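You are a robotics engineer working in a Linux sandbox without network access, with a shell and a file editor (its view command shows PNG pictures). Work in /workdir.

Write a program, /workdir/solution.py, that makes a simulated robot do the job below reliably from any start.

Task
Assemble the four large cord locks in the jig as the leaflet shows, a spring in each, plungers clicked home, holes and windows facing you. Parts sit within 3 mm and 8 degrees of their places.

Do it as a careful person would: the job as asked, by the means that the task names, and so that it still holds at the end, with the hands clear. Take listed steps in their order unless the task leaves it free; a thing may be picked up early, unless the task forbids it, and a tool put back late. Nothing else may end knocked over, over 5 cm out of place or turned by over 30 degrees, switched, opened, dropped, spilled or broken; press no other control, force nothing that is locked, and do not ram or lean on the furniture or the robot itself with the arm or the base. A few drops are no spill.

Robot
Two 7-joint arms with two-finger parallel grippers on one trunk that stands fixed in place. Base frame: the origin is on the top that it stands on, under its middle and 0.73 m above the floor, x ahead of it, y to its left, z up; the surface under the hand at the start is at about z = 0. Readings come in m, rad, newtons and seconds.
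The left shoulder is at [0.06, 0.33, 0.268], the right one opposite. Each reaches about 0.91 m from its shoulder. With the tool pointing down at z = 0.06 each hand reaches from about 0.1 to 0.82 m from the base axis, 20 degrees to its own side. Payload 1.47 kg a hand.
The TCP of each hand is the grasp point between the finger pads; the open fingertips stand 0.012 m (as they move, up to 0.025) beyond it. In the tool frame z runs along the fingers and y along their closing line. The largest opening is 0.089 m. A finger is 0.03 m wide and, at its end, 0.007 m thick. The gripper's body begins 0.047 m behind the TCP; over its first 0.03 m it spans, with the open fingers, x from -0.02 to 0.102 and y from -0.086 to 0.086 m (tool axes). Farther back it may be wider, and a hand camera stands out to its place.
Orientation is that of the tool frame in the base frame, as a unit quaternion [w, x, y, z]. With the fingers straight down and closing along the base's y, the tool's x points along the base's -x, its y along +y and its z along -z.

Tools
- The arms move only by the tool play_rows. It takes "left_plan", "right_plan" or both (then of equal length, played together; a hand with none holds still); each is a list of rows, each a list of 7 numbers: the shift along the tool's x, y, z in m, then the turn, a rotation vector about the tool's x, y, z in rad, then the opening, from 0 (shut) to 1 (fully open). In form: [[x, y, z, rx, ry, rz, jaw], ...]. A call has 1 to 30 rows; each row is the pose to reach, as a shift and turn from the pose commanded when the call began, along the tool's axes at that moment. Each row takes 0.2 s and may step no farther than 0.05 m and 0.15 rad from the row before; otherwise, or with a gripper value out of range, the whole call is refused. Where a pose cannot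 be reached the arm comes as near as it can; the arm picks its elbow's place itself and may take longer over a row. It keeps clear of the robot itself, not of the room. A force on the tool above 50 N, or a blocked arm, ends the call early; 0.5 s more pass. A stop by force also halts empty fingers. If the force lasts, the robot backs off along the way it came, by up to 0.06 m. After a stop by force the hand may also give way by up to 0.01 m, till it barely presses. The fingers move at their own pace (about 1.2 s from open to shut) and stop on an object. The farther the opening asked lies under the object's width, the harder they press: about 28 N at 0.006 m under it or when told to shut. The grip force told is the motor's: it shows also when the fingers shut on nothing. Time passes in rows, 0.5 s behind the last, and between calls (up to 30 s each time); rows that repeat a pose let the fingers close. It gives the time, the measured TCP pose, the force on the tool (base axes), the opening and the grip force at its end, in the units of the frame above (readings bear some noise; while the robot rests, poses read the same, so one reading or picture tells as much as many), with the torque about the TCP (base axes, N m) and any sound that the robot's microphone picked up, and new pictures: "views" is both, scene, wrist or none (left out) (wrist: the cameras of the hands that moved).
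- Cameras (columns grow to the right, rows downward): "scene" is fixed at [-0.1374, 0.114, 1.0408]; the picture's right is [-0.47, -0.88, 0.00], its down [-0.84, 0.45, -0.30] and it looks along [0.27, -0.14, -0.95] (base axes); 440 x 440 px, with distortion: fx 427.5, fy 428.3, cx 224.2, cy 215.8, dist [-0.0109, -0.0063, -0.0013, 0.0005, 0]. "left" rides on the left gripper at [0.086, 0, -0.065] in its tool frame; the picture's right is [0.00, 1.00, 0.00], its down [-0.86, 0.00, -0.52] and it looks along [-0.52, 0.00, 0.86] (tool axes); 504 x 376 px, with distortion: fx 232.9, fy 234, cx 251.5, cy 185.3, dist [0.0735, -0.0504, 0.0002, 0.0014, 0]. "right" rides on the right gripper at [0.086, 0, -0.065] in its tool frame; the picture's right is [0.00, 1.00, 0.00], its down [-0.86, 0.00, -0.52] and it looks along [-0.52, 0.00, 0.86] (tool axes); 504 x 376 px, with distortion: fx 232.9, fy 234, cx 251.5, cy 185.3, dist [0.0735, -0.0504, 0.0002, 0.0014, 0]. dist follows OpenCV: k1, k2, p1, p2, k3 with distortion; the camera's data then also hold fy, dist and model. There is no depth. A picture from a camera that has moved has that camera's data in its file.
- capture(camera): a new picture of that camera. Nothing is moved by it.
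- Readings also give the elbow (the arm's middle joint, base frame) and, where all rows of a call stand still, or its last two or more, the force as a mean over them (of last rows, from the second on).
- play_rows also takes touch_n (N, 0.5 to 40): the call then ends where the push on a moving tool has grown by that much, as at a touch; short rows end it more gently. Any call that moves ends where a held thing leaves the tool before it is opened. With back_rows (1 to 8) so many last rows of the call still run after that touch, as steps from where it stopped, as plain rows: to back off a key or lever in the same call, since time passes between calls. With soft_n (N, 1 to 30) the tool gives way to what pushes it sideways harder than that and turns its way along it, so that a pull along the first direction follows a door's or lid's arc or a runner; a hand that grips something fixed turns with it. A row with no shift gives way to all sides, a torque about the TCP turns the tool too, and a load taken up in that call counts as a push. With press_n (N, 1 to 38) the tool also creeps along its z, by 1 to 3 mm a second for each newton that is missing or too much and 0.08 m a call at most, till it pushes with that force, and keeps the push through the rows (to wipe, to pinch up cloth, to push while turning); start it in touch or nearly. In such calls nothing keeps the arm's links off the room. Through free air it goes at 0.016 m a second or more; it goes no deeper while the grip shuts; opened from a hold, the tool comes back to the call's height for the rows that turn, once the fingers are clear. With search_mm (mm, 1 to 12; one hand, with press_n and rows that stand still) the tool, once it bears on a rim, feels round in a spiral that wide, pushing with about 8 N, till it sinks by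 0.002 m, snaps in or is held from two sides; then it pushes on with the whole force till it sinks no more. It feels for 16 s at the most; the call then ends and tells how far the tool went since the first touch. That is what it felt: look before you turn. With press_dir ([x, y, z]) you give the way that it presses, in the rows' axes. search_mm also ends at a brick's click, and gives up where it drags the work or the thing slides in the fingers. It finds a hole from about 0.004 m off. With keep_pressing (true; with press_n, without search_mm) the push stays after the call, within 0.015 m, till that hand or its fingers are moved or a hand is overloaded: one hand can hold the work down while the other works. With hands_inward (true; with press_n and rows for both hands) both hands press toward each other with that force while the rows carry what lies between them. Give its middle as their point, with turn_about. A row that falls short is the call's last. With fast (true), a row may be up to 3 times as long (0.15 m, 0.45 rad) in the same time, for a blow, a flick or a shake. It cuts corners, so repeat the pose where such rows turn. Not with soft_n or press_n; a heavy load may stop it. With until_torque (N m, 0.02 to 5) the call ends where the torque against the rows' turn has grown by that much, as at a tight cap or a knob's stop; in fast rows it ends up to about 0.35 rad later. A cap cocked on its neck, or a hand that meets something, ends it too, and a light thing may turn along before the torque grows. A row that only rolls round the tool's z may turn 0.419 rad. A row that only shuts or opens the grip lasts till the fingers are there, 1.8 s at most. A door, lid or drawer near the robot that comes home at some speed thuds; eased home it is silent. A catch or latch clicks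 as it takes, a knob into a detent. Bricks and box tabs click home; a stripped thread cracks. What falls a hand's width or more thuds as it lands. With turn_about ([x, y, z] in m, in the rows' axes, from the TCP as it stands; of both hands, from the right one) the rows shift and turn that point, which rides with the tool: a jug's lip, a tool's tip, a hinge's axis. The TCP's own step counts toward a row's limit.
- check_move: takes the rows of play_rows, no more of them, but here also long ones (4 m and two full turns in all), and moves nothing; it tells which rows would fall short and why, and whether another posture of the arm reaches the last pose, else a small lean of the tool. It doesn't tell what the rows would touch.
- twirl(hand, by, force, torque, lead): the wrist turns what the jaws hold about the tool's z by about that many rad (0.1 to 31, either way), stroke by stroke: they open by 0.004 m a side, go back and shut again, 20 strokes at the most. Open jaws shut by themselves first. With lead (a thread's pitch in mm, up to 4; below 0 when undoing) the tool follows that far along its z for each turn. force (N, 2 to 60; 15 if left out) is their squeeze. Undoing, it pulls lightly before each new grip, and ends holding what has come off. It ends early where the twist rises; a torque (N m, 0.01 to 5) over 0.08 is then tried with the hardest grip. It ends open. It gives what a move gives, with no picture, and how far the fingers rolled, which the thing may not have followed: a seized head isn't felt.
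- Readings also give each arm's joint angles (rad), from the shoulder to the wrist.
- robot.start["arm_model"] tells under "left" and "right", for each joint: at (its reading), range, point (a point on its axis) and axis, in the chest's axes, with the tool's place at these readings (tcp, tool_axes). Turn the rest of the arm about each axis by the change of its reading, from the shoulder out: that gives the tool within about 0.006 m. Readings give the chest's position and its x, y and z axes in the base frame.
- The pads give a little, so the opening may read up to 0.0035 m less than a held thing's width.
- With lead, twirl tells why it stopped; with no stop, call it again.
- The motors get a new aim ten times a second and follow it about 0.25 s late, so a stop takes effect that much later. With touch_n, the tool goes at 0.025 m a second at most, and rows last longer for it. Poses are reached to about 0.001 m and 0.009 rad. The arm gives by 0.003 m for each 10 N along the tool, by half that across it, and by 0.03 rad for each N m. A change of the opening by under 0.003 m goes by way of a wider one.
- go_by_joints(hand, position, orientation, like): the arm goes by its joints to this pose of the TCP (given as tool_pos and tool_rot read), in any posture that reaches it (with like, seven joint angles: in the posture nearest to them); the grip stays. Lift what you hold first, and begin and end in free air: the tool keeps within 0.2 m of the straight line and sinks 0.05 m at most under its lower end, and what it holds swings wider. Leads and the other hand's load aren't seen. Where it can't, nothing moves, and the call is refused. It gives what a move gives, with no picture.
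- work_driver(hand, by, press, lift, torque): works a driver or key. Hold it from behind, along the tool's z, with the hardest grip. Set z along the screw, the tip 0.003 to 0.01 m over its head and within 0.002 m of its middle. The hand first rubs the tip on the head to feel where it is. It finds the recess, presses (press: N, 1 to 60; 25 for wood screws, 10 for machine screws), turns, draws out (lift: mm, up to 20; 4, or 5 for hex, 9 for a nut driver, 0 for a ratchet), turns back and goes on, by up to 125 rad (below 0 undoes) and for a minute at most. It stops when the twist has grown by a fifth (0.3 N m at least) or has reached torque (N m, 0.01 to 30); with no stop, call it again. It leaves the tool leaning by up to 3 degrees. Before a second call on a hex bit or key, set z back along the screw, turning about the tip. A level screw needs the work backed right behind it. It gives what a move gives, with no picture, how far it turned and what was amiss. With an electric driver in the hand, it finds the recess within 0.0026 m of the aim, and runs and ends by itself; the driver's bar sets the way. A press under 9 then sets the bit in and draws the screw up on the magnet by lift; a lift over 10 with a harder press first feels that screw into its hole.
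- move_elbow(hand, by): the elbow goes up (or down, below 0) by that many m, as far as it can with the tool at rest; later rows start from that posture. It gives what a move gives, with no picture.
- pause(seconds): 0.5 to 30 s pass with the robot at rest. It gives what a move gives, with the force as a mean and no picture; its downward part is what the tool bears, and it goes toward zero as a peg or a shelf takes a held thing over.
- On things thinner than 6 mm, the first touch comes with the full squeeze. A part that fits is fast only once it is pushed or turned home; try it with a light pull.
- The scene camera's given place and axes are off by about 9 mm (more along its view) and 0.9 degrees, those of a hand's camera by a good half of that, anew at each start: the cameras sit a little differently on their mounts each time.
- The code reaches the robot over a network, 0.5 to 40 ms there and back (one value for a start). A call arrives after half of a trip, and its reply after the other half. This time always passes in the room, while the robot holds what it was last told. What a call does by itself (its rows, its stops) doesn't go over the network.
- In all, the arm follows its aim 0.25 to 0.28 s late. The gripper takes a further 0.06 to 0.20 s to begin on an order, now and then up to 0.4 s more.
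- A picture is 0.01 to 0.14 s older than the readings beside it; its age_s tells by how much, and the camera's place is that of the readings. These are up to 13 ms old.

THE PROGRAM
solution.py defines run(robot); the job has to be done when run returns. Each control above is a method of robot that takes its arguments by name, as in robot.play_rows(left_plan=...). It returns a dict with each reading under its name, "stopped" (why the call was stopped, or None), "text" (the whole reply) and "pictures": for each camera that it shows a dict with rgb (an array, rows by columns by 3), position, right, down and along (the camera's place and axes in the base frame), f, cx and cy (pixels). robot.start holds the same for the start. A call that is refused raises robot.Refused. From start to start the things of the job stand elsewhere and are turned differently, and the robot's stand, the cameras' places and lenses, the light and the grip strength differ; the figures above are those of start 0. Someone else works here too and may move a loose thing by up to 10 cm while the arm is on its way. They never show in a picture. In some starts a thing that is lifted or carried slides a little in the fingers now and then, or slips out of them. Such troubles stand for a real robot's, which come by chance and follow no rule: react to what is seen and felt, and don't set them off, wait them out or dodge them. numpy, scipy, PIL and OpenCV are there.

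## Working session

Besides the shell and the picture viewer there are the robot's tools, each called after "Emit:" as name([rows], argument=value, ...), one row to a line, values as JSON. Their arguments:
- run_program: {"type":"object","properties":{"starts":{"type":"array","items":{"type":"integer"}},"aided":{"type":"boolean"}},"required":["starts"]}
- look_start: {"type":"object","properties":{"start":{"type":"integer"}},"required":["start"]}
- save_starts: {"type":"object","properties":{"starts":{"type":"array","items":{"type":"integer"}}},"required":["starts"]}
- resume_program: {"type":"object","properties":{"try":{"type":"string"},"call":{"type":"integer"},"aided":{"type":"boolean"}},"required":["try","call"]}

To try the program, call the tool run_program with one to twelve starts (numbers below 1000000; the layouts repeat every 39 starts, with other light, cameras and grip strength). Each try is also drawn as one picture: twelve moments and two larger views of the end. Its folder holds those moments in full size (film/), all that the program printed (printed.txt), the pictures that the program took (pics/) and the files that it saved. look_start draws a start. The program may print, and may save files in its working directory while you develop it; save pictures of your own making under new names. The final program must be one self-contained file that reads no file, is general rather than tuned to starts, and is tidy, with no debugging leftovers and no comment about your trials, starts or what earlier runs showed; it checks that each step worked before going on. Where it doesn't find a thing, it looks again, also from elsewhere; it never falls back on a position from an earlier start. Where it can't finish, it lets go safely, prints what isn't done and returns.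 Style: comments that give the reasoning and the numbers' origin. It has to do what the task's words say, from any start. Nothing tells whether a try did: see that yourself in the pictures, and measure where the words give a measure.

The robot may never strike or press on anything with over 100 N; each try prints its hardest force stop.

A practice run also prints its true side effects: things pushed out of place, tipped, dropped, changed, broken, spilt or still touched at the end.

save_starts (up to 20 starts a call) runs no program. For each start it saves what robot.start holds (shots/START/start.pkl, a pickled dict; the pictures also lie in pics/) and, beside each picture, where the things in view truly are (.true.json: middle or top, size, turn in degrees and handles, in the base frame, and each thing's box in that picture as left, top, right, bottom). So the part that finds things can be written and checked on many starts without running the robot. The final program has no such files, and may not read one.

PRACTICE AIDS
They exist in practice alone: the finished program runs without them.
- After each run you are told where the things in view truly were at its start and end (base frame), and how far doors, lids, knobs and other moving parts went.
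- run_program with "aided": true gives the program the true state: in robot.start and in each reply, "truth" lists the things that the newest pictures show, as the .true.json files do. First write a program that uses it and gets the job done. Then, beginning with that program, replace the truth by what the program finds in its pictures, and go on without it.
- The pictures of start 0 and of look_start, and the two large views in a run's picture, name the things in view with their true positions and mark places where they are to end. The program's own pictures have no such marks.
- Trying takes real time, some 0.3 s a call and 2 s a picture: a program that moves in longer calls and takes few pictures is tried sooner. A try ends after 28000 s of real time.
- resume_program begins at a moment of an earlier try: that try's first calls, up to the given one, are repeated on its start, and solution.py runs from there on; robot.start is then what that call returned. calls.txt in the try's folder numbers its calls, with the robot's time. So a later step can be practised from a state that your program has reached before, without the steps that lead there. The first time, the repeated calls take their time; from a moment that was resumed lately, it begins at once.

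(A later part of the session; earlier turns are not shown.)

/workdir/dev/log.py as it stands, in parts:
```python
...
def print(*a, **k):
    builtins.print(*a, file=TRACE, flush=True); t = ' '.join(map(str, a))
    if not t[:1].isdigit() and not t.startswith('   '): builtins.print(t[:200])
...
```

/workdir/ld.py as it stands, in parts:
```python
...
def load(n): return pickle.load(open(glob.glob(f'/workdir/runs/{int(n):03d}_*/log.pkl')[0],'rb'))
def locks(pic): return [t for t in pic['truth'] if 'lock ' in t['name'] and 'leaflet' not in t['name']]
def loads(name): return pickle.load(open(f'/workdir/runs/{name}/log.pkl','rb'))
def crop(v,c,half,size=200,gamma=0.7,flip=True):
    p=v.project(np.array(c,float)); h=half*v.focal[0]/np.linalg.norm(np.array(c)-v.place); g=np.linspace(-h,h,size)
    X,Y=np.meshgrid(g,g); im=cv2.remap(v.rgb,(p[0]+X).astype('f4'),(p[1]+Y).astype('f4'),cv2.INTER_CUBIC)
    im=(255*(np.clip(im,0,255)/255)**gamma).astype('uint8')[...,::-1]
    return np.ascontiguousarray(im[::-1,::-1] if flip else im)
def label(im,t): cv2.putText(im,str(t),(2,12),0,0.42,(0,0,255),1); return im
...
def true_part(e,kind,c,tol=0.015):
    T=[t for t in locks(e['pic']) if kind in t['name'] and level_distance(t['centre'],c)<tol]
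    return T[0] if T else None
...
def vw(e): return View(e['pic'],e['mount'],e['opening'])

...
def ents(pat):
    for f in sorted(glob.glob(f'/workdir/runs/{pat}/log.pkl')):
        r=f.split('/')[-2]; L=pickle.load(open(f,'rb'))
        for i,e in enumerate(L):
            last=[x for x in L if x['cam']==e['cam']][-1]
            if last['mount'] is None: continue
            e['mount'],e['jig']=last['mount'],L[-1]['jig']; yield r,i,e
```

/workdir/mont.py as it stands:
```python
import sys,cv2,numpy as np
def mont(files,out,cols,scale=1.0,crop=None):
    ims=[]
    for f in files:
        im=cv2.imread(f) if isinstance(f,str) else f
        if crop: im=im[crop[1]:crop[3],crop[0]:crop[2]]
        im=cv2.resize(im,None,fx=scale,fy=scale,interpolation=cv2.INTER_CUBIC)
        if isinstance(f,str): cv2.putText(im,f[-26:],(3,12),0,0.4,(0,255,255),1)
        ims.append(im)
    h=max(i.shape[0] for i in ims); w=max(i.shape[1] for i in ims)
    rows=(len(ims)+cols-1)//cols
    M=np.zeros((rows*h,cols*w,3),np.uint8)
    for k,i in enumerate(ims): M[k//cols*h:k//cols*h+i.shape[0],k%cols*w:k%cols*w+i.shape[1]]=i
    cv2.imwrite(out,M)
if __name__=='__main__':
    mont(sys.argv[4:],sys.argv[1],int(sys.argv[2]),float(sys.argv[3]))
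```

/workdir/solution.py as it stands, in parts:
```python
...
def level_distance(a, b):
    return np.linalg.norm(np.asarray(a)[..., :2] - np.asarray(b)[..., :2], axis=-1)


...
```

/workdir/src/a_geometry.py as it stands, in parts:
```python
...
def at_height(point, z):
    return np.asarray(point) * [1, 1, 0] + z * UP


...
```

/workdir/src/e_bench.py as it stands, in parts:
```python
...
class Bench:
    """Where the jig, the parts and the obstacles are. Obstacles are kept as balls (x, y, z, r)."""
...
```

```bash
cd /workdir && cat src/j_job.py ld.py ev.py su.py
```

```text
# ---------------------------------------------------------------- the job

class Job(Handler):
    def bring_over(self, target, foot_height):
        """Hold the part just over `target`, its hole along the jig's front-to-back line. Returns that pose."""
        arm, held = self.main, self.main.held
        askew = 0 if held.hole is None else wrap(bearing(tool_axes(np.r_[0, 0, 0, 0, arm.grip_pitch]) @ held.hole), np.pi)
        poses = poses_holding(at_height(target, foot_height + held.kind.height / 2), held.centre,
                              self.bench.yaw - askew + np.array([np.pi, 0]), arm.grip_pitch)
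        poses = poses[self.room(arm, poses, arm.opening) > 1 * MM]
        chosen = self.travel(arm, poses)
        if chosen is None:
            raise Setback("the nest is out of reach")
        return poses[chosen]

    def seat_shell(self, nest):
        arm, top = self.main, JIG_SIZE[2]
        self.fetch(SHELL, nest)
        over = self.bring_over(nest.centre, top + 6 * MM)
        arm.feel_for(shifted(over, (top + 2 * MM - hand_corners(over, arm.opening)[:, 2].min()) * UP))
        shell = replace(self.let_go(arm), centre=at_height(nest.centre, FOOT_IN_JIG[SHELL] + SHELL.height / 2))
        nest.parts[SHELL] = shell
        self.look_at(nest, shell)

    def look_at(self, nest, part, aside=0):
        arm, opening = self.main, 0.06
        stances, yaws = grid(np.arange(3), self.bench.yaw + (aside + np.array([180, 0, 200, 160, 20, -20])) * DEG).T
        poses = self.close_poses(part, self.STANCES[stances.astype(int)], yaws)
        good = (self.room(arm, poses, opening) > 6 * MM) & would_see(poses, opening, part.centre)
        self.travel(arm, poses[good], opening)

    def drop_spring(self, nest):
        arm = self.main
        self.fetch(SPRING, nest)
        over = self.bring_over(nest.parts[SHELL].centre, SHELL_TOP + 5 * MM)
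        arm.feel_for(shifted(over, (DROP(nest) - 11 * MM) * UP))
        nest.parts[SPRING] = replace(self.let_go(arm), centre=at_height(nest.centre, FOOT_IN_JIG[SPRING] + SPRING.height / 2))
        self.look_into(nest)

    def look_into(self, nest):
        arm = self.main
        yaws, pitches = grid(arm.pose[3] + np.array([0, 30, -30, 60, -60, 180]) * DEG, np.array([0, -15, 15]) * DEG).T
        goals = raised(poses_holding(at_height(nest.centre, 0.115), MOUNT_PLACE, yaws, pitches), MAX_OPENING, LOOK_HEIGHT)
        self.travel(arm, goals[self.room(arm, goals, MAX_OPENING) > 5 * MM], MAX_OPENING)

    def click_plunger(self, nest):
        arm, gap = self.main, 4 * MM
        self.fetch(PLUNGER, nest)
        over = self.bring_over(nest.parts[SHELL].centre, SHELL_TOP + gap)
        travel = gap + SHELL_TOP - FOOT_IN_JIG[PLUNGER]
        arm.straight(shifted(over, -(gap + 5 * MM) * UP), touch_n=GENTLE_TOUCH)
        arm.straight(shifted(over, -(travel + 4 * MM) * UP), touch_n=9)
        nest.parts[PLUNGER] = self.let_go(arm)
        arm.lift()
        self.look_at(nest, nest.parts[PLUNGER], 25)

    def recover(self):
        """After a setback: account for what the hands held, and get them clear."""
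        for arm in self.arms:
            if arm.held and not arm.grips:
                self.lost_near(arm.place)
                arm.held = None
            arm.lift()
            if arm.held:
                self.set_down(arm, arm.grip_pitch)

    def assemble(self):
        self.locate_jig()
        setbacks = 0
        for kind, step in ((SHELL, self.seat_shell), (SPRING, self.drop_spring), (PLUNGER, self.click_plunger)):
            for nest in self.bench.nests:
                while kind not in nest.parts:
                    try:
                        if setbacks:
                            self.recover()
                        step(nest)
                    except Setback as setback:
                        print("setback:", setback)
                        setbacks += 1
                        if setbacks > 5:
                            return
        self.park(self.main)


def run(robot):
    Job(robot).assemble()
import os
os.environ['OMP_NUM_THREADS']=os.environ['OPENBLAS_NUM_THREADS']='1'
import glob,pickle,sys,time
exec(''.join(open(f).read() for f in sorted(glob.glob('/workdir/src/*.py'))))
from mont import mont
np.set_printoptions(suppress=True,precision=4,linewidth=200)
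def load(n): return pickle.load(open(glob.glob(f'/workdir/runs/{int(n):03d}_*/log.pkl')[0],'rb'))
def locks(pic): return [t for t in pic['truth'] if 'lock ' in t['name'] and 'leaflet' not in t['name']]
def loads(name): return pickle.load(open(f'/workdir/runs/{name}/log.pkl','rb'))
def crop(v,c,half,size=200,gamma=0.7,flip=True):
    p=v.project(np.array(c,float)); h=half*v.focal[0]/np.linalg.norm(np.array(c)-v.place); g=np.linspace(-h,h,size)
    X,Y=np.meshgrid(g,g); im=cv2.remap(v.rgb,(p[0]+X).astype('f4'),(p[1]+Y).astype('f4'),cv2.INTER_CUBIC)
    im=(255*(np.clip(im,0,255)/255)**gamma).astype('uint8')[...,::-1]
    return np.ascontiguousarray(im[::-1,::-1] if flip else im)
def label(im,t): cv2.putText(im,str(t),(2,12),0,0.42,(0,0,255),1); return im
RUNS=['010_start47','010_start61','011_start41','011_start43','011_start54','011_start55','011_start60','011_start62']
def true_part(e,kind,c,tol=0.015):
    T=[t for t in locks(e['pic']) if kind in t['name'] and level_distance(t['centre'],c)<tol]
    return T[0] if T else None
import os
CAL=pickle.load(open('/workdir/cal.pkl','rb')) if os.path.exists('/workdir/cal.pkl') else {}
def entries(runs=None):
    for r in runs or RUNS:
        L=loads(r); main=L[0]['cam']
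        for i,e in enumerate(L):
            if e['cam']==main:
                if r in CAL: e['mount'],e['jig']=CAL[r][0],CAL[r][1:]
                else: last=[x for x in L if x['cam']==main][-1]; e['mount'],e['jig']=last['mount'],last['jig']
                yield r,i,e
def vw(e): return View(e['pic'],e['mount'],e['opening'])

K={'shell':SHELL,'spring':SPRING,'plunger':PLUNGER}
def bn(e):
    b=Bench(*e['jig'])
    for n in b.nests:
        if any(level_distance(t['centre'],n.centre)<0.01 for t in locks(e['pic'])): n.parts={1:1}
    return b
def pmap(f,items):
    import multiprocessing as mp
    cv2.setNumThreads(1)
    with mp.Pool(2) as p: return p.map(f,items,chunksize=4)

def mk(d): return d and Part(K[d['kind']],d['colour'],d['centre'],d['axis'],d['hole'],d['belief'])
def ents(pat):
    for f in sorted(glob.glob(f'/workdir/runs/{pat}/log.pkl')):
        r=f.split('/')[-2]; L=pickle.load(open(f,'rb'))
        for i,e in enumerate(L):
            last=[x for x in L if x['cam']==e['cam']][-1]
            if last['mount'] is None: continue
            e['mount'],e['jig']=last['mount'],L[-1]['jig']; yield r,i,e
# compact event list of a trace
import sys,re
L=open(f'runs/{sys.argv[1]}/trace.txt').read().splitlines(); a,b=(int(x) for x in sys.argv[2:4]) if len(sys.argv)>3 else (0,9999); n=0; o=[]
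for l in L:
    m=re.match(r'(\d+) \[(\d+)\+([\d.]+)\] (\S*) (.*)',l)
    if m: n=int(m[1])
    if not a<=n<=b: continue
    if m:
        k=m[4].split('/'); p=re.search(r' ([lr]) \d+ \[([^]]*)\] \[([^]]*)\]',m[5]); pp=p and p[1]+','.join(f'{float(x):.0f}' for x in (p[2]+' '+p[3]).split())
        if 'can_follow' in k: o.append('X')
        elif 'raise_elbow' in k: o.append('E')
        elif 'park' in k: o.append('P')
        elif k[-1]=='look_somewhere_new': o.append('s'+p[1])
        elif k[-1]=='go_close': o.append('c')
        elif k[-1]=='set_jaw' and 'close_on' in k: o.append(f"{n}:GRIP({pp} {re.search(r' o (\S+) g (\S+)',m[5])[0]})")
        elif k[-1]=='set_jaw': o.append(f"{n}:{'DOWN' if 'set_down' in k else k[0].upper()}({pp})\n")
        if 'heard' in m[5]: o.append(re.search(r"'heard': '[^']*'",m[5])[0][9:])
    elif l.startswith('setback'): o.append(f'{n}:'+l+'\n')
    elif ' add ' in l: o.append('NO' if 'NOT' in l else re.sub(r'(\w\w)\w+ (\w\w)\w+ \[ *(\S+) +(\S+).*?\] (b\S+).*',r'\1\2(\3,\4)\5',l.split('seen ')[1].split(' ->')[0])+('T' if 'axis' in l.split('->')[1] else ''))
print(' '.join(o))
import sys,re,glob,collections
for d in sorted(glob.glob(f'runs/{sys.argv[1]}')):
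    L=open(d+'/trace.txt').read().splitlines(); C=collections.Counter(); last=0; T=collections.Counter()
    for l in L:
        m=re.match(r'(\d+) \[(\d+)\+([\d.]+)\] (\S*)',l)
        if m:
            k=m[4].split('/'); k=next((x for x in ('can_follow','raise_elbow','park','look_somewhere_new','go_close','set_down','pick') if x in k),'other'); C[k]+=1; T[k]+=float(m[3]); last=m[2]
    print(d[5:],last+'s',' '.join(f"{k[:8]}:{C[k]}/{T[k]:.0f}s" for k in C),'| call time',int(sum(T.values())))
```

View /workdir/start0/pics/000_scene.png

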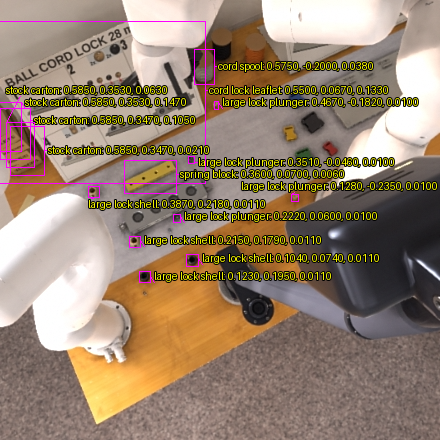

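```bash
cd /workdir && ls runs | tr '\n' ' '; cat > q1.py <<'E'
from ld import *
for f in sorted(glob.glob('runs/01[2-9]_*/log.pkl')):
    L=pickle.load(open(f,'rb')); o=[]
    for i,e in enumerate(L):
        if e['tag'].endswith('look_into'):
            c=Bench(*L[-1]['jig']).nests[e['nest']-1].centre
            t=true_part(e,'spring',c); o.append(f"n{e['nest']}:{t and (t['tilt'],round(t['centre'][2]*1000))}")
    if o: print(f.split('/')[1],' '.join(o))
E
python q1.py
```

```text
002_start1 004_start0 005_start0 006_start0 007_start0 008_start0 009_start0 010_start47 010_start54 010_start61 011_start41 011_start43 011_start54 011_start55 011_start60 011_start62 012_start41 013_start55 014_start55 015_start60 016_start55 017_start42 017_start44 017_start46 017_start48 018_start42 018_start44 018_start46 018_start48 018_start49 018_start52 019_start52 019_start54 019_start57 019_start60 019_start61 019_start63 017_start42 n1:(0, 24)
017_start44 n1:(0, 24) n2:(42, 26) n3:(40, 26)
017_start46 n1:(0, 24) n2:(0, 24) n3:(0, 24) n4:(0, 24)
017_start48 n1:(0, 24) n2:(0, 24) n3:(0, 24) n4:(0, 24)
019_start52 n1:(0, 24) n2:(0, 24) n3:(0, 24)
019_start57 n1:(19, 24) n2:(0, 24) n3:(0, 24) n4:(180, 24)
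019_start60 n1:(0, 24)
019_start61 n1:(0, 24) n2:(0, 24) n3:(34, 25) n4:(0, 24)
019_start63 n1:None n2:(0, 24) n3:None n4:None
```

```bash
cd /workdir && for r in 017_start44 019_start57 019_start61; do echo $r; grep -A1 -E "look_into|click_plunger/look_at" runs/$r/trace.txt | grep '#' | cut -c1-220; grep -E "heard" runs/$r/trace.txt | cut -c1-220; done; grep -E "drop_spring/(feel_for|let_go)" runs/017_start44/trace.txt | cut -c1-160; ls runs/019_start61; cat dev/x_rock.py; ls dev
```

```text
017_start44
019_start57
     #41 shell [0.265, 0.144, 0.026] y-88 t0; spring [0.263, 0.144, 0.024] y-88 t19 
     #46 shell [0.265, 0.095, 0.026] y-90 t0; spring [0.264, 0.095, 0.024] y18 t0 
     #51 shell [0.265, 0.045, 0.026] y-89 t0; spring [0.265, 0.045, 0.024] y45 t0 
     #69 spring [0.265, -0.006, 0.024] y50 t180; shell [0.266, -0.006, 0.026] y-90 t0 
     #76 shell [0.264, 0.145, 0.026] y-88 t0; plunger [0.264, 0.145, 0.037] y89 t0 
     #82 shell [0.264, 0.096, 0.026] y-90 t1; plunger [0.264, 0.095, 0.037] y-90 t1 
     #88 shell [0.265, 0.044, 0.026] y-89 t0; spring [0.265, 0.044, 0.024] y45 t0; plunger [0.265, 0.044, 0.037] y88 t0 
     #93 spring [0.265, -0.006, 0.024] y50 t180; shell [0.266, -0.006, 0.026] y-90 t0; plunger [0.266, -0.006, 0.037] y-90 t0 
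236 [714+2.0] click_plunger/straight t599 l 2 [264.6 144.5  64.9] [-179.8    0.2] o 0.0142 g 11.9 F [-0.9, 0.0, 1.5] {'stopped': 'stopped in row 2 (left hand): the force on the tool changed by as much as was asked; the c
257 [767+1.8] click_plunger/straight t647 l 2 [266.1  95.8  64.5] [-179.5    5.8] o 0.0144 g 11.8 F [0.1, -0.4, 1.4] {'stopped': 'stopped in row 2 (left hand): the force on the tool changed by as much as was asked; the c
281 [832+1.9] click_plunger/straight t703 l 2 [266.3  43.9  64.3] [-169.4   -0.2] o 0.014 g 11.5 F [-0.2, -0.2, 0.7] {'stopped': 'stopped in row 2 (left hand): the force on the tool changed by as much as was asked; the c
299 [882+1.7] click_plunger/straight t742 l 2 [265.8  -6.   65.1] [179.3   0.5] o 0.0143 g 11.9 F [-0.1, 1.1, 1.2] {'stopped': 'stopped in row 2 (left hand): the force on the tool changed by as much as was asked; the c',
019_start61
     #29 spring [0.48, -0.503, 0.024] y0 t0; shell [0.48, -0.503, 0.026] y-45 t0 
     #34 shell [0.445, -0.467, 0.026] y-46 t0; spring [0.445, -0.467, 0.024] y83 t0 
     #39 shell [0.411, -0.431, 0.026] y-45 t0; spring [0.411, -0.432, 0.025] y-52 t34 
     #44 spring [0.376, -0.395, 0.024] y89 t0; shell [0.376, -0.396, 0.026] y-43 t0 
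     #50 spring [0.481, -0.503, 0.024] y0 t0; shell [0.481, -0.502, 0.026] y-44 t0; plunger [0.481, -0.502, 0.037] y-44 t0 
     #56 shell [0.445, -0.466, 0.026] y-46 t0; spring [0.444, -0.466, 0.024] y83 t0; plunger [0.445, -0.466, 0.037] y-44 t0 
     #61 shell [0.409, -0.432, 0.026] y-45 t0; plunger [0.409, -0.432, 0.037] y-45 t0 
     #75 shell [0.375, -0.397, 0.026] y-43 t0; plunger [0.375, -0.397, 0.037] y-46 t0 
160 [462+1.6] click_plunger/straight t388 r 2 [ 482.  -502.6   64.9] [43.9  0.1] o 0.0145 g 9.1 F [-0.6, -0.9, 7.3] {'heard': 'snap'}
182 [518+1.9] click_plunger/straight t437 r 2 [ 446.1 -466.8   65.3] [45.3  0.3] o 0.0146 g 12.4 F [-0.2, 0.9, 1.3] {'stopped': 'stopped in row 2 (right hand): the force on the tool changed by as much as was asked; the '
201 [564+2.2] click_plunger/straight t478 r 2 [ 411.1 -432.1   64.9] [44.7 -0.3] o 0.0146 g 8.6 F [0.3, -1.0, 0.8] {'stopped': 'stopped in row 2 (right hand): the force on the tool changed by as much as was asked; the ',
252 [699+1.5] click_plunger/straight t594 r 2 [ 374.6 -402.2   64.3] [74.  0.] o 0.0144 g 9.9 F [-1.8, -0.2, 8.5] {'heard': 'snap'}
calls.txt
film
film.png
log.pkl
pics
poses.pkl
printed.txt
solution.py
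trace.txt

def show(job, nest, tag):
    arm = job.main; v = arm.view()
    T = [(t['name'][-6:], t['centre'], t['tilt']) for t in _truth(v) if level_distance(t['centre'], nest.centre) < 0.02]
    print('>>>', tag, T); return max([t[2] for t in T if t[0] == 'spring'], default=99)
def recover(job, nest, robot):
    arm = job.main
    g = poses_holding(nest.centre + 0.030 * UP, np.array([0, 0, fingertip(0.028) - 0.005]), np.array([np.pi]), 0.0)
    job.travel(arm, raised(g, 0.036, 0.05), 0.036)
    arm.straight(g[0]); arm.set_jaw(0.023, look=True); ok = show(job, nest, 'gripped') < 8
    arm.straight(shifted(g[0], 0.04 * UP), look=True); ok = show(job, nest, 'lifted') < 8
    j = arm.jaw / MAX_OPENING
    def rows(R, **k):
        rep = robot.play_rows(left_plan=[[*r, j] for r in R], views='wrist', **k); arm.note(rep)
    for mode, A in PLAN:
        if ok: break
        if mode == 'swirl':
            t = np.linspace(0, 1, 29); a = A * np.minimum(1, np.minimum(t, 1 - t) * 7); ph = t * 2.4 * np.pi
            rows(np.c_[0 * t, 0 * t, 0 * t, a * np.cos(ph), a * np.sin(ph), 0 * t].tolist(), fast=True)
        else:
            rows([[s * A, 0, 0, 0, 0, 0] for s in (1, -1, 1, -1, 0, 0)] + [[0, s * A, 0, 0, 0, 0] for s in (1, -1, 1, -1, 0, 0)], fast=True)
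        ok = show(job, nest, f'{mode} {A}') < 8
    arm.straight(shifted(g[0], 0.01 * UP)); arm.straight(g[0], touch_n=3.5); arm.set_jaw(0.036); arm.straight(shifted(g[0], 0.04 * UP))
def run(robot):
    job = Job(robot); job.bench = bench = Bench(np.array(JIG), 0.0); job.main = arm = job.arms[0]; arm.mount = np.zeros(6); job.lay_out_search()
    for p in ([0.216, 0.038, 0.007], [0.307, 0.184, 0.007], [0.34, 0.393, 0.007]): bench.add(Part(SPRING, None, np.array(p)))
    for nest in bench.nests:
        if nest.number == 1: arm.jaw = 0.005; p = shifted(arm.pose, 0.004 * UP)
        else: job.fetch(SPRING, None); p = job.bring_over(nest.centre, 0.046)
        p[:3] += OFF
        arm.straight(p); arm.held = None; arm.set_jaw(0.015); arm.straight(shifted(p, 0.005 * UP), look=True)
        if 8 < show(job, nest, 'dropped') < 70: recover(job, nest, robot)
ed.py
log.py
opt.py
x_drop.py
x_rock.py
x_rock2.pygrep: runs/017_start44/trace.txt: No such file or directory
grep: runs/017_start44/trace.txt: No such file or directory
grep: runs/017_start44/trace.txt: No such file or directory
```

```bash
cd /workdir && cat > q2.py <<'E'
from ld import *
for r,n in (('019_start61',3),('019_start57',1),('017_start44',2),('017_start44',3)):
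    L=loads(r); c=Bench(*L[-1]['jig']).nests[n-1].centre; o=[]; last=None
    for i,e in enumerate(L):
        s=[(t['name'].split()[-1][:2],round(t['centre'][2]*1000),t['tilt']) for t in locks(e['pic']) if level_distance(t['centre'],c)<0.012]
        s=sorted(s)
        if s and s!=last: o.append(f'#{i}:{s}'); last=s
    print(r,n,' '.join(o))
E
python q2.py; ls runs/017_start44; grep -E "drop_spring/(feel_for|let_go|straight)" runs/017_start44/printed.txt | cut -c1-130 | head -20; grep -n "def DROP" runs/017_start44/solution.py -A2
```

```text
019_start61 3 #19:[('sh', 41, 0)] #20:[('sh', 26, 0)] #38:[('sh', 26, 0), ('sp', 48, 1)] #39:[('sh', 26, 0), ('sp', 25, 34)] #40:[('sh', 26, 0)] #43:[('sh', 26, 0), ('sp', 25, 34)] #46:[('sh', 26, 0)] #48:[('sh', 26, 0), ('sp', 25, 34)] #49:[('sh', 26, 0)] #60:[('pl', 50, 0), ('sh', 26, 0), ('sp', 25, 34)] #61:[('pl', 37, 0), ('sh', 26, 0)] #75:[('pl', 37, 0), ('sh', 26, 0), ('sp', 24, 0)]
019_start57 1 #23:[('sh', 41, 1)] #24:[('sh', 26, 0)] #40:[('sh', 26, 0), ('sp', 50, 0)] #41:[('sh', 26, 0), ('sp', 24, 19)] #42:[('sh', 26, 0)] #45:[('sh', 26, 0), ('sp', 24, 19)] #47:[('sh', 26, 0)] #50:[('sh', 26, 0), ('sp', 24, 19)] #52:[('sh', 26, 0)] #59:[('sh', 26, 0), ('sp', 24, 19)] #61:[('sh', 26, 0)] #75:[('pl', 51, 0), ('sh', 26, 0), ('sp', 24, 19)] #76:[('pl', 37, 0), ('sh', 26, 0)] #82:[('pl', 37, 0), ('sh', 26, 0), ('sp', 24, 0)] #83:[('pl', 37, 0), ('sh', 26, 0)]
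017_start44 2 #12:[('sh', 43, 0)] #13:[('sh', 26, 0)] #35:[('sh', 26, 0), ('sp', 50, 1)] #36:[('sh', 26, 0), ('sp', 26, 42)] #37:[('sh', 26, 0)] #40:[('sh', 26, 0), ('sp', 26, 42)] #42:[('sh', 26, 0)]
017_start44 3 #19:[('sh', 42, 0)] #20:[('sh', 26, 0)] #40:[('sh', 26, 0), ('sp', 51, 1)] #41:[('sh', 26, 0), ('sp', 26, 40)] #42:[('sh', 26, 0)]
calls.txt
film
film.png
log.pkl
pics
poses.pkl
printed.txt
solution.py
85 [305+1.5] drop_spring/straight t230 l 3 [264.5 144.5  63.1] [-179.8   -0.1] o 0.0069 g 5.3 F [0.5, 0.2, 0.6] 
86 [306+1.0] drop_spring/let_go/set_jaw t230 l 1 [264.7 144.5  62.9] [-179.7    0.3] o 0.0151 g 0.0 F [-0.4, 0.8, 0.8] 
100 [346+1.0] drop_spring/straight t263 l 1 [264.   94.3  75.7] [179.9   0.1] o 0.0068 g 24.5 F [0.3, 0.1, 0.4] 
101 [347+1.1] drop_spring/let_go/set_jaw t264 l 1 [264.   94.3  75.7] [179.9   0.1] o 0.0149 g 0.0 F [-0.9, 0.2, 0.1] 
115 [387+1.5] drop_spring/straight t299 l 3 [265.4  44.8  62.7] [-180.    0.] o 0.0063 g 24.9 F [-1.0, 0.9, -0.4] 
116 [389+1.2] drop_spring/let_go/set_jaw t300 l 1 [265.4  44.8  62.7] [-180.    0.] o 0.0148 g 0.1 F [-0.3, 0.3, -0.4] 
1469:def DROP(nest): return 0.0 if nest.number % 2 else 0.012
1470-
1471-
```

```bash
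cd /workdir && cat mont.py; cat > q3.py <<'E'
from ld import *
ims=[]
for r,i,e in ents('01[79]_*'):
    if e['tag'].endswith('look_into'):
        c=Bench(*e['jig']).nests[e['nest']-1].centre; t=true_part(e,'spring',c)
        ims.append(label(crop(vw(e),at_height(c,0.031),0.015,150,0.55,False),f"{r[-2:]} n{e['nest']} t{t and t['tilt']}"))
while len(ims)%7: ims.append(0*ims[0])
cv2.imwrite('v/a.png',np.vstack([np.hstack(ims[i:i+7]) for i in range(0,len(ims),7)]))
E
python q3.py
```

```text
import sys,cv2,numpy as np
def mont(files,out,cols,scale=1.0,crop=None):
    ims=[]
    for f in files:
        im=cv2.imread(f) if isinstance(f,str) else f
        if crop: im=im[crop[1]:crop[3],crop[0]:crop[2]]
        im=cv2.resize(im,None,fx=scale,fy=scale,interpolation=cv2.INTER_CUBIC)
        if isinstance(f,str): cv2.putText(im,f[-26:],(3,12),0,0.4,(0,255,255),1)
        ims.append(im)
    h=max(i.shape[0] for i in ims); w=max(i.shape[1] for i in ims)
    rows=(len(ims)+cols-1)//cols
    M=np.zeros((rows*h,cols*w,3),np.uint8)
    for k,i in enumerate(ims): M[k//cols*h:k//cols*h+i.shape[0],k%cols*w:k%cols*w+i.shape[1]]=i
    cv2.imwrite(out,M)
if __name__=='__main__':
    mont(sys.argv[4:],sys.argv[1],int(sys.argv[2]),float(sys.argv[3]))
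```

View /workdir/v/a.png

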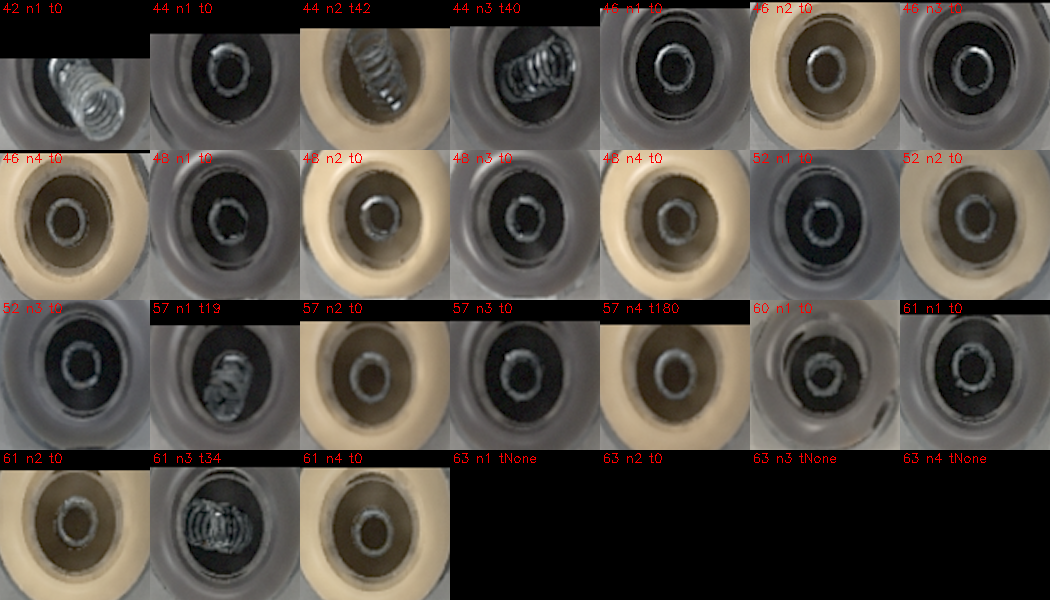

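```bash
cd /workdir && cat > q4.py <<'E'
from ld import *
L=[(i,e) for r,i,e in ents('017_start42')]
k=[i for i,e in L if e['tag'].endswith('look_into')][0]
for i,e in L[k-1:k+2]:
    v=vw(e); print(i,e['n'],e['tag'],v.tool_place,v.place,[(t['name'][-6:],t['centre'],t['tilt']) for t in locks(e['pic']) if 'spring' in t['name']])
cv2.imwrite('v/a.png',np.hstack([e['pic']['rgb'][...,::-1] for i,e in L[k-1:k+1]]))
E
python q4.py; grep -n -B6 -A4 "look_into" runs/017_start42/printed.txt | cut -c1-200 | head -30
```

```text
46 136 drop_spring/bring_over [0.316  0.4934 0.0756] [0.396  0.4929 0.1334] [('spring', [0.31, 0.473, 0.027], 90), ('spring', [0.316, 0.496, 0.024], 0), ('spring', [0.283, 0.472, 0.007], 0), ('spring', [0.314, 0.494, 0.049], 1)]
47 140 drop_spring/look_into [0.2301 0.4951 0.0437] [0.3102 0.4945 0.1013] [('spring', [0.31, 0.473, 0.027], 90), ('spring', [0.315, 0.496, 0.024], 0), ('spring', [0.283, 0.472, 0.007], 0), ('spring', [0.312, 0.493, 0.038], 22)]
48 144 drop_spring/fetch/find/look_somewhere_new [0.3837 0.1061 0.143 ] [0.3974 0.0275 0.201 ] [('spring', [0.31, 0.473, 0.027], 90), ('spring', [0.315, 0.496, 0.024], 0), ('spring', [0.283, 0.472, 0.007], 0)]
186-133 [470+1.4] drop_spring/fetch/pick/close_on/set_jaw t356 l 1 [ 88.7 137.2  33.3] [-149.9   -0.1] o 0.0069 g 18.9 F [1.0, -0.2, 0.3] 
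187-135 [472+6.1] drop_spring/bring_over t361 l 21 [303.9 259.   92.2] [-166.9   -0.1] o 0.0069 g 19.2 F [0.5, 0.3, 0.7] 
188-136 [478+6.9] drop_spring/bring_over t366 l 21 [315.2 494.3  75.5] [-179.9   -0. ] o 0.0069 g 18.6 F [0.1, 0.7, -0.3] 
189-     #46 shell [0.316, 0.496, 0.026] y89 t0 tool[-0.1 -2.3 49.7]; spring [0.316, 0.496, 0.024] y74 t0 tool[-0.1 -2.3 51.7]; spring [0.314, 0.494, 0.049] y-22 t1 tool[-2.1 -0.4 26.6] held[-0.5  0. 
190-137 [485+2.0] drop_spring/straight t367 l 3 [314.7 495.2  62.8] [-179.9   -0. ] o 0.0069 g 18.8 F [-0.6, 0.2, 1.1] {'stopped': 'stopped in row 3 (left hand): the force on the tool changed by as mu
191-138 [487+2.2] drop_spring/let_go/set_jaw t368 l 1 [314.8 495.   62.5] [179.8   0.1] o 0.015 g 0.1 F [0.3, -0.9, 0.3] 
192:140 [489+4.8] drop_spring/look_into t373 l 18 [229.2 495.8  43.8] [179.8   0.1] o 0.0888 g 0.1 F [-0.8, 0.8, -0.3] 
193-     #47 shell [0.315, 0.496, 0.026] y88 t0; spring [0.315, 0.496, 0.024] y74 t0; spring [0.312, 0.493, 0.038] y-25 t22 
194-141 [494+1.5] recover/lift/straight t374 l 6 [229.4 495.1  67.7] [179.8   0.1] o 0.0888 g 0.1 F [0.3, 0.0, -0.8] 
195-142 [496+1.5] recover/lift/straight t376 r 6 [ 285.8 -555.6  330.7] [-90.2   0.2] o 0.0886 g 0.1 F [-0.2, 0.0, 0.6] 
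196-144 [498+5.7] drop_spring/fetch/find/look_somewhere_new t382 l 24 [383.3 107.2 142.7] [100.2  -0.2] o 0.0888 g 0.0 F [-0.5, -0.5, -0.2] 
```

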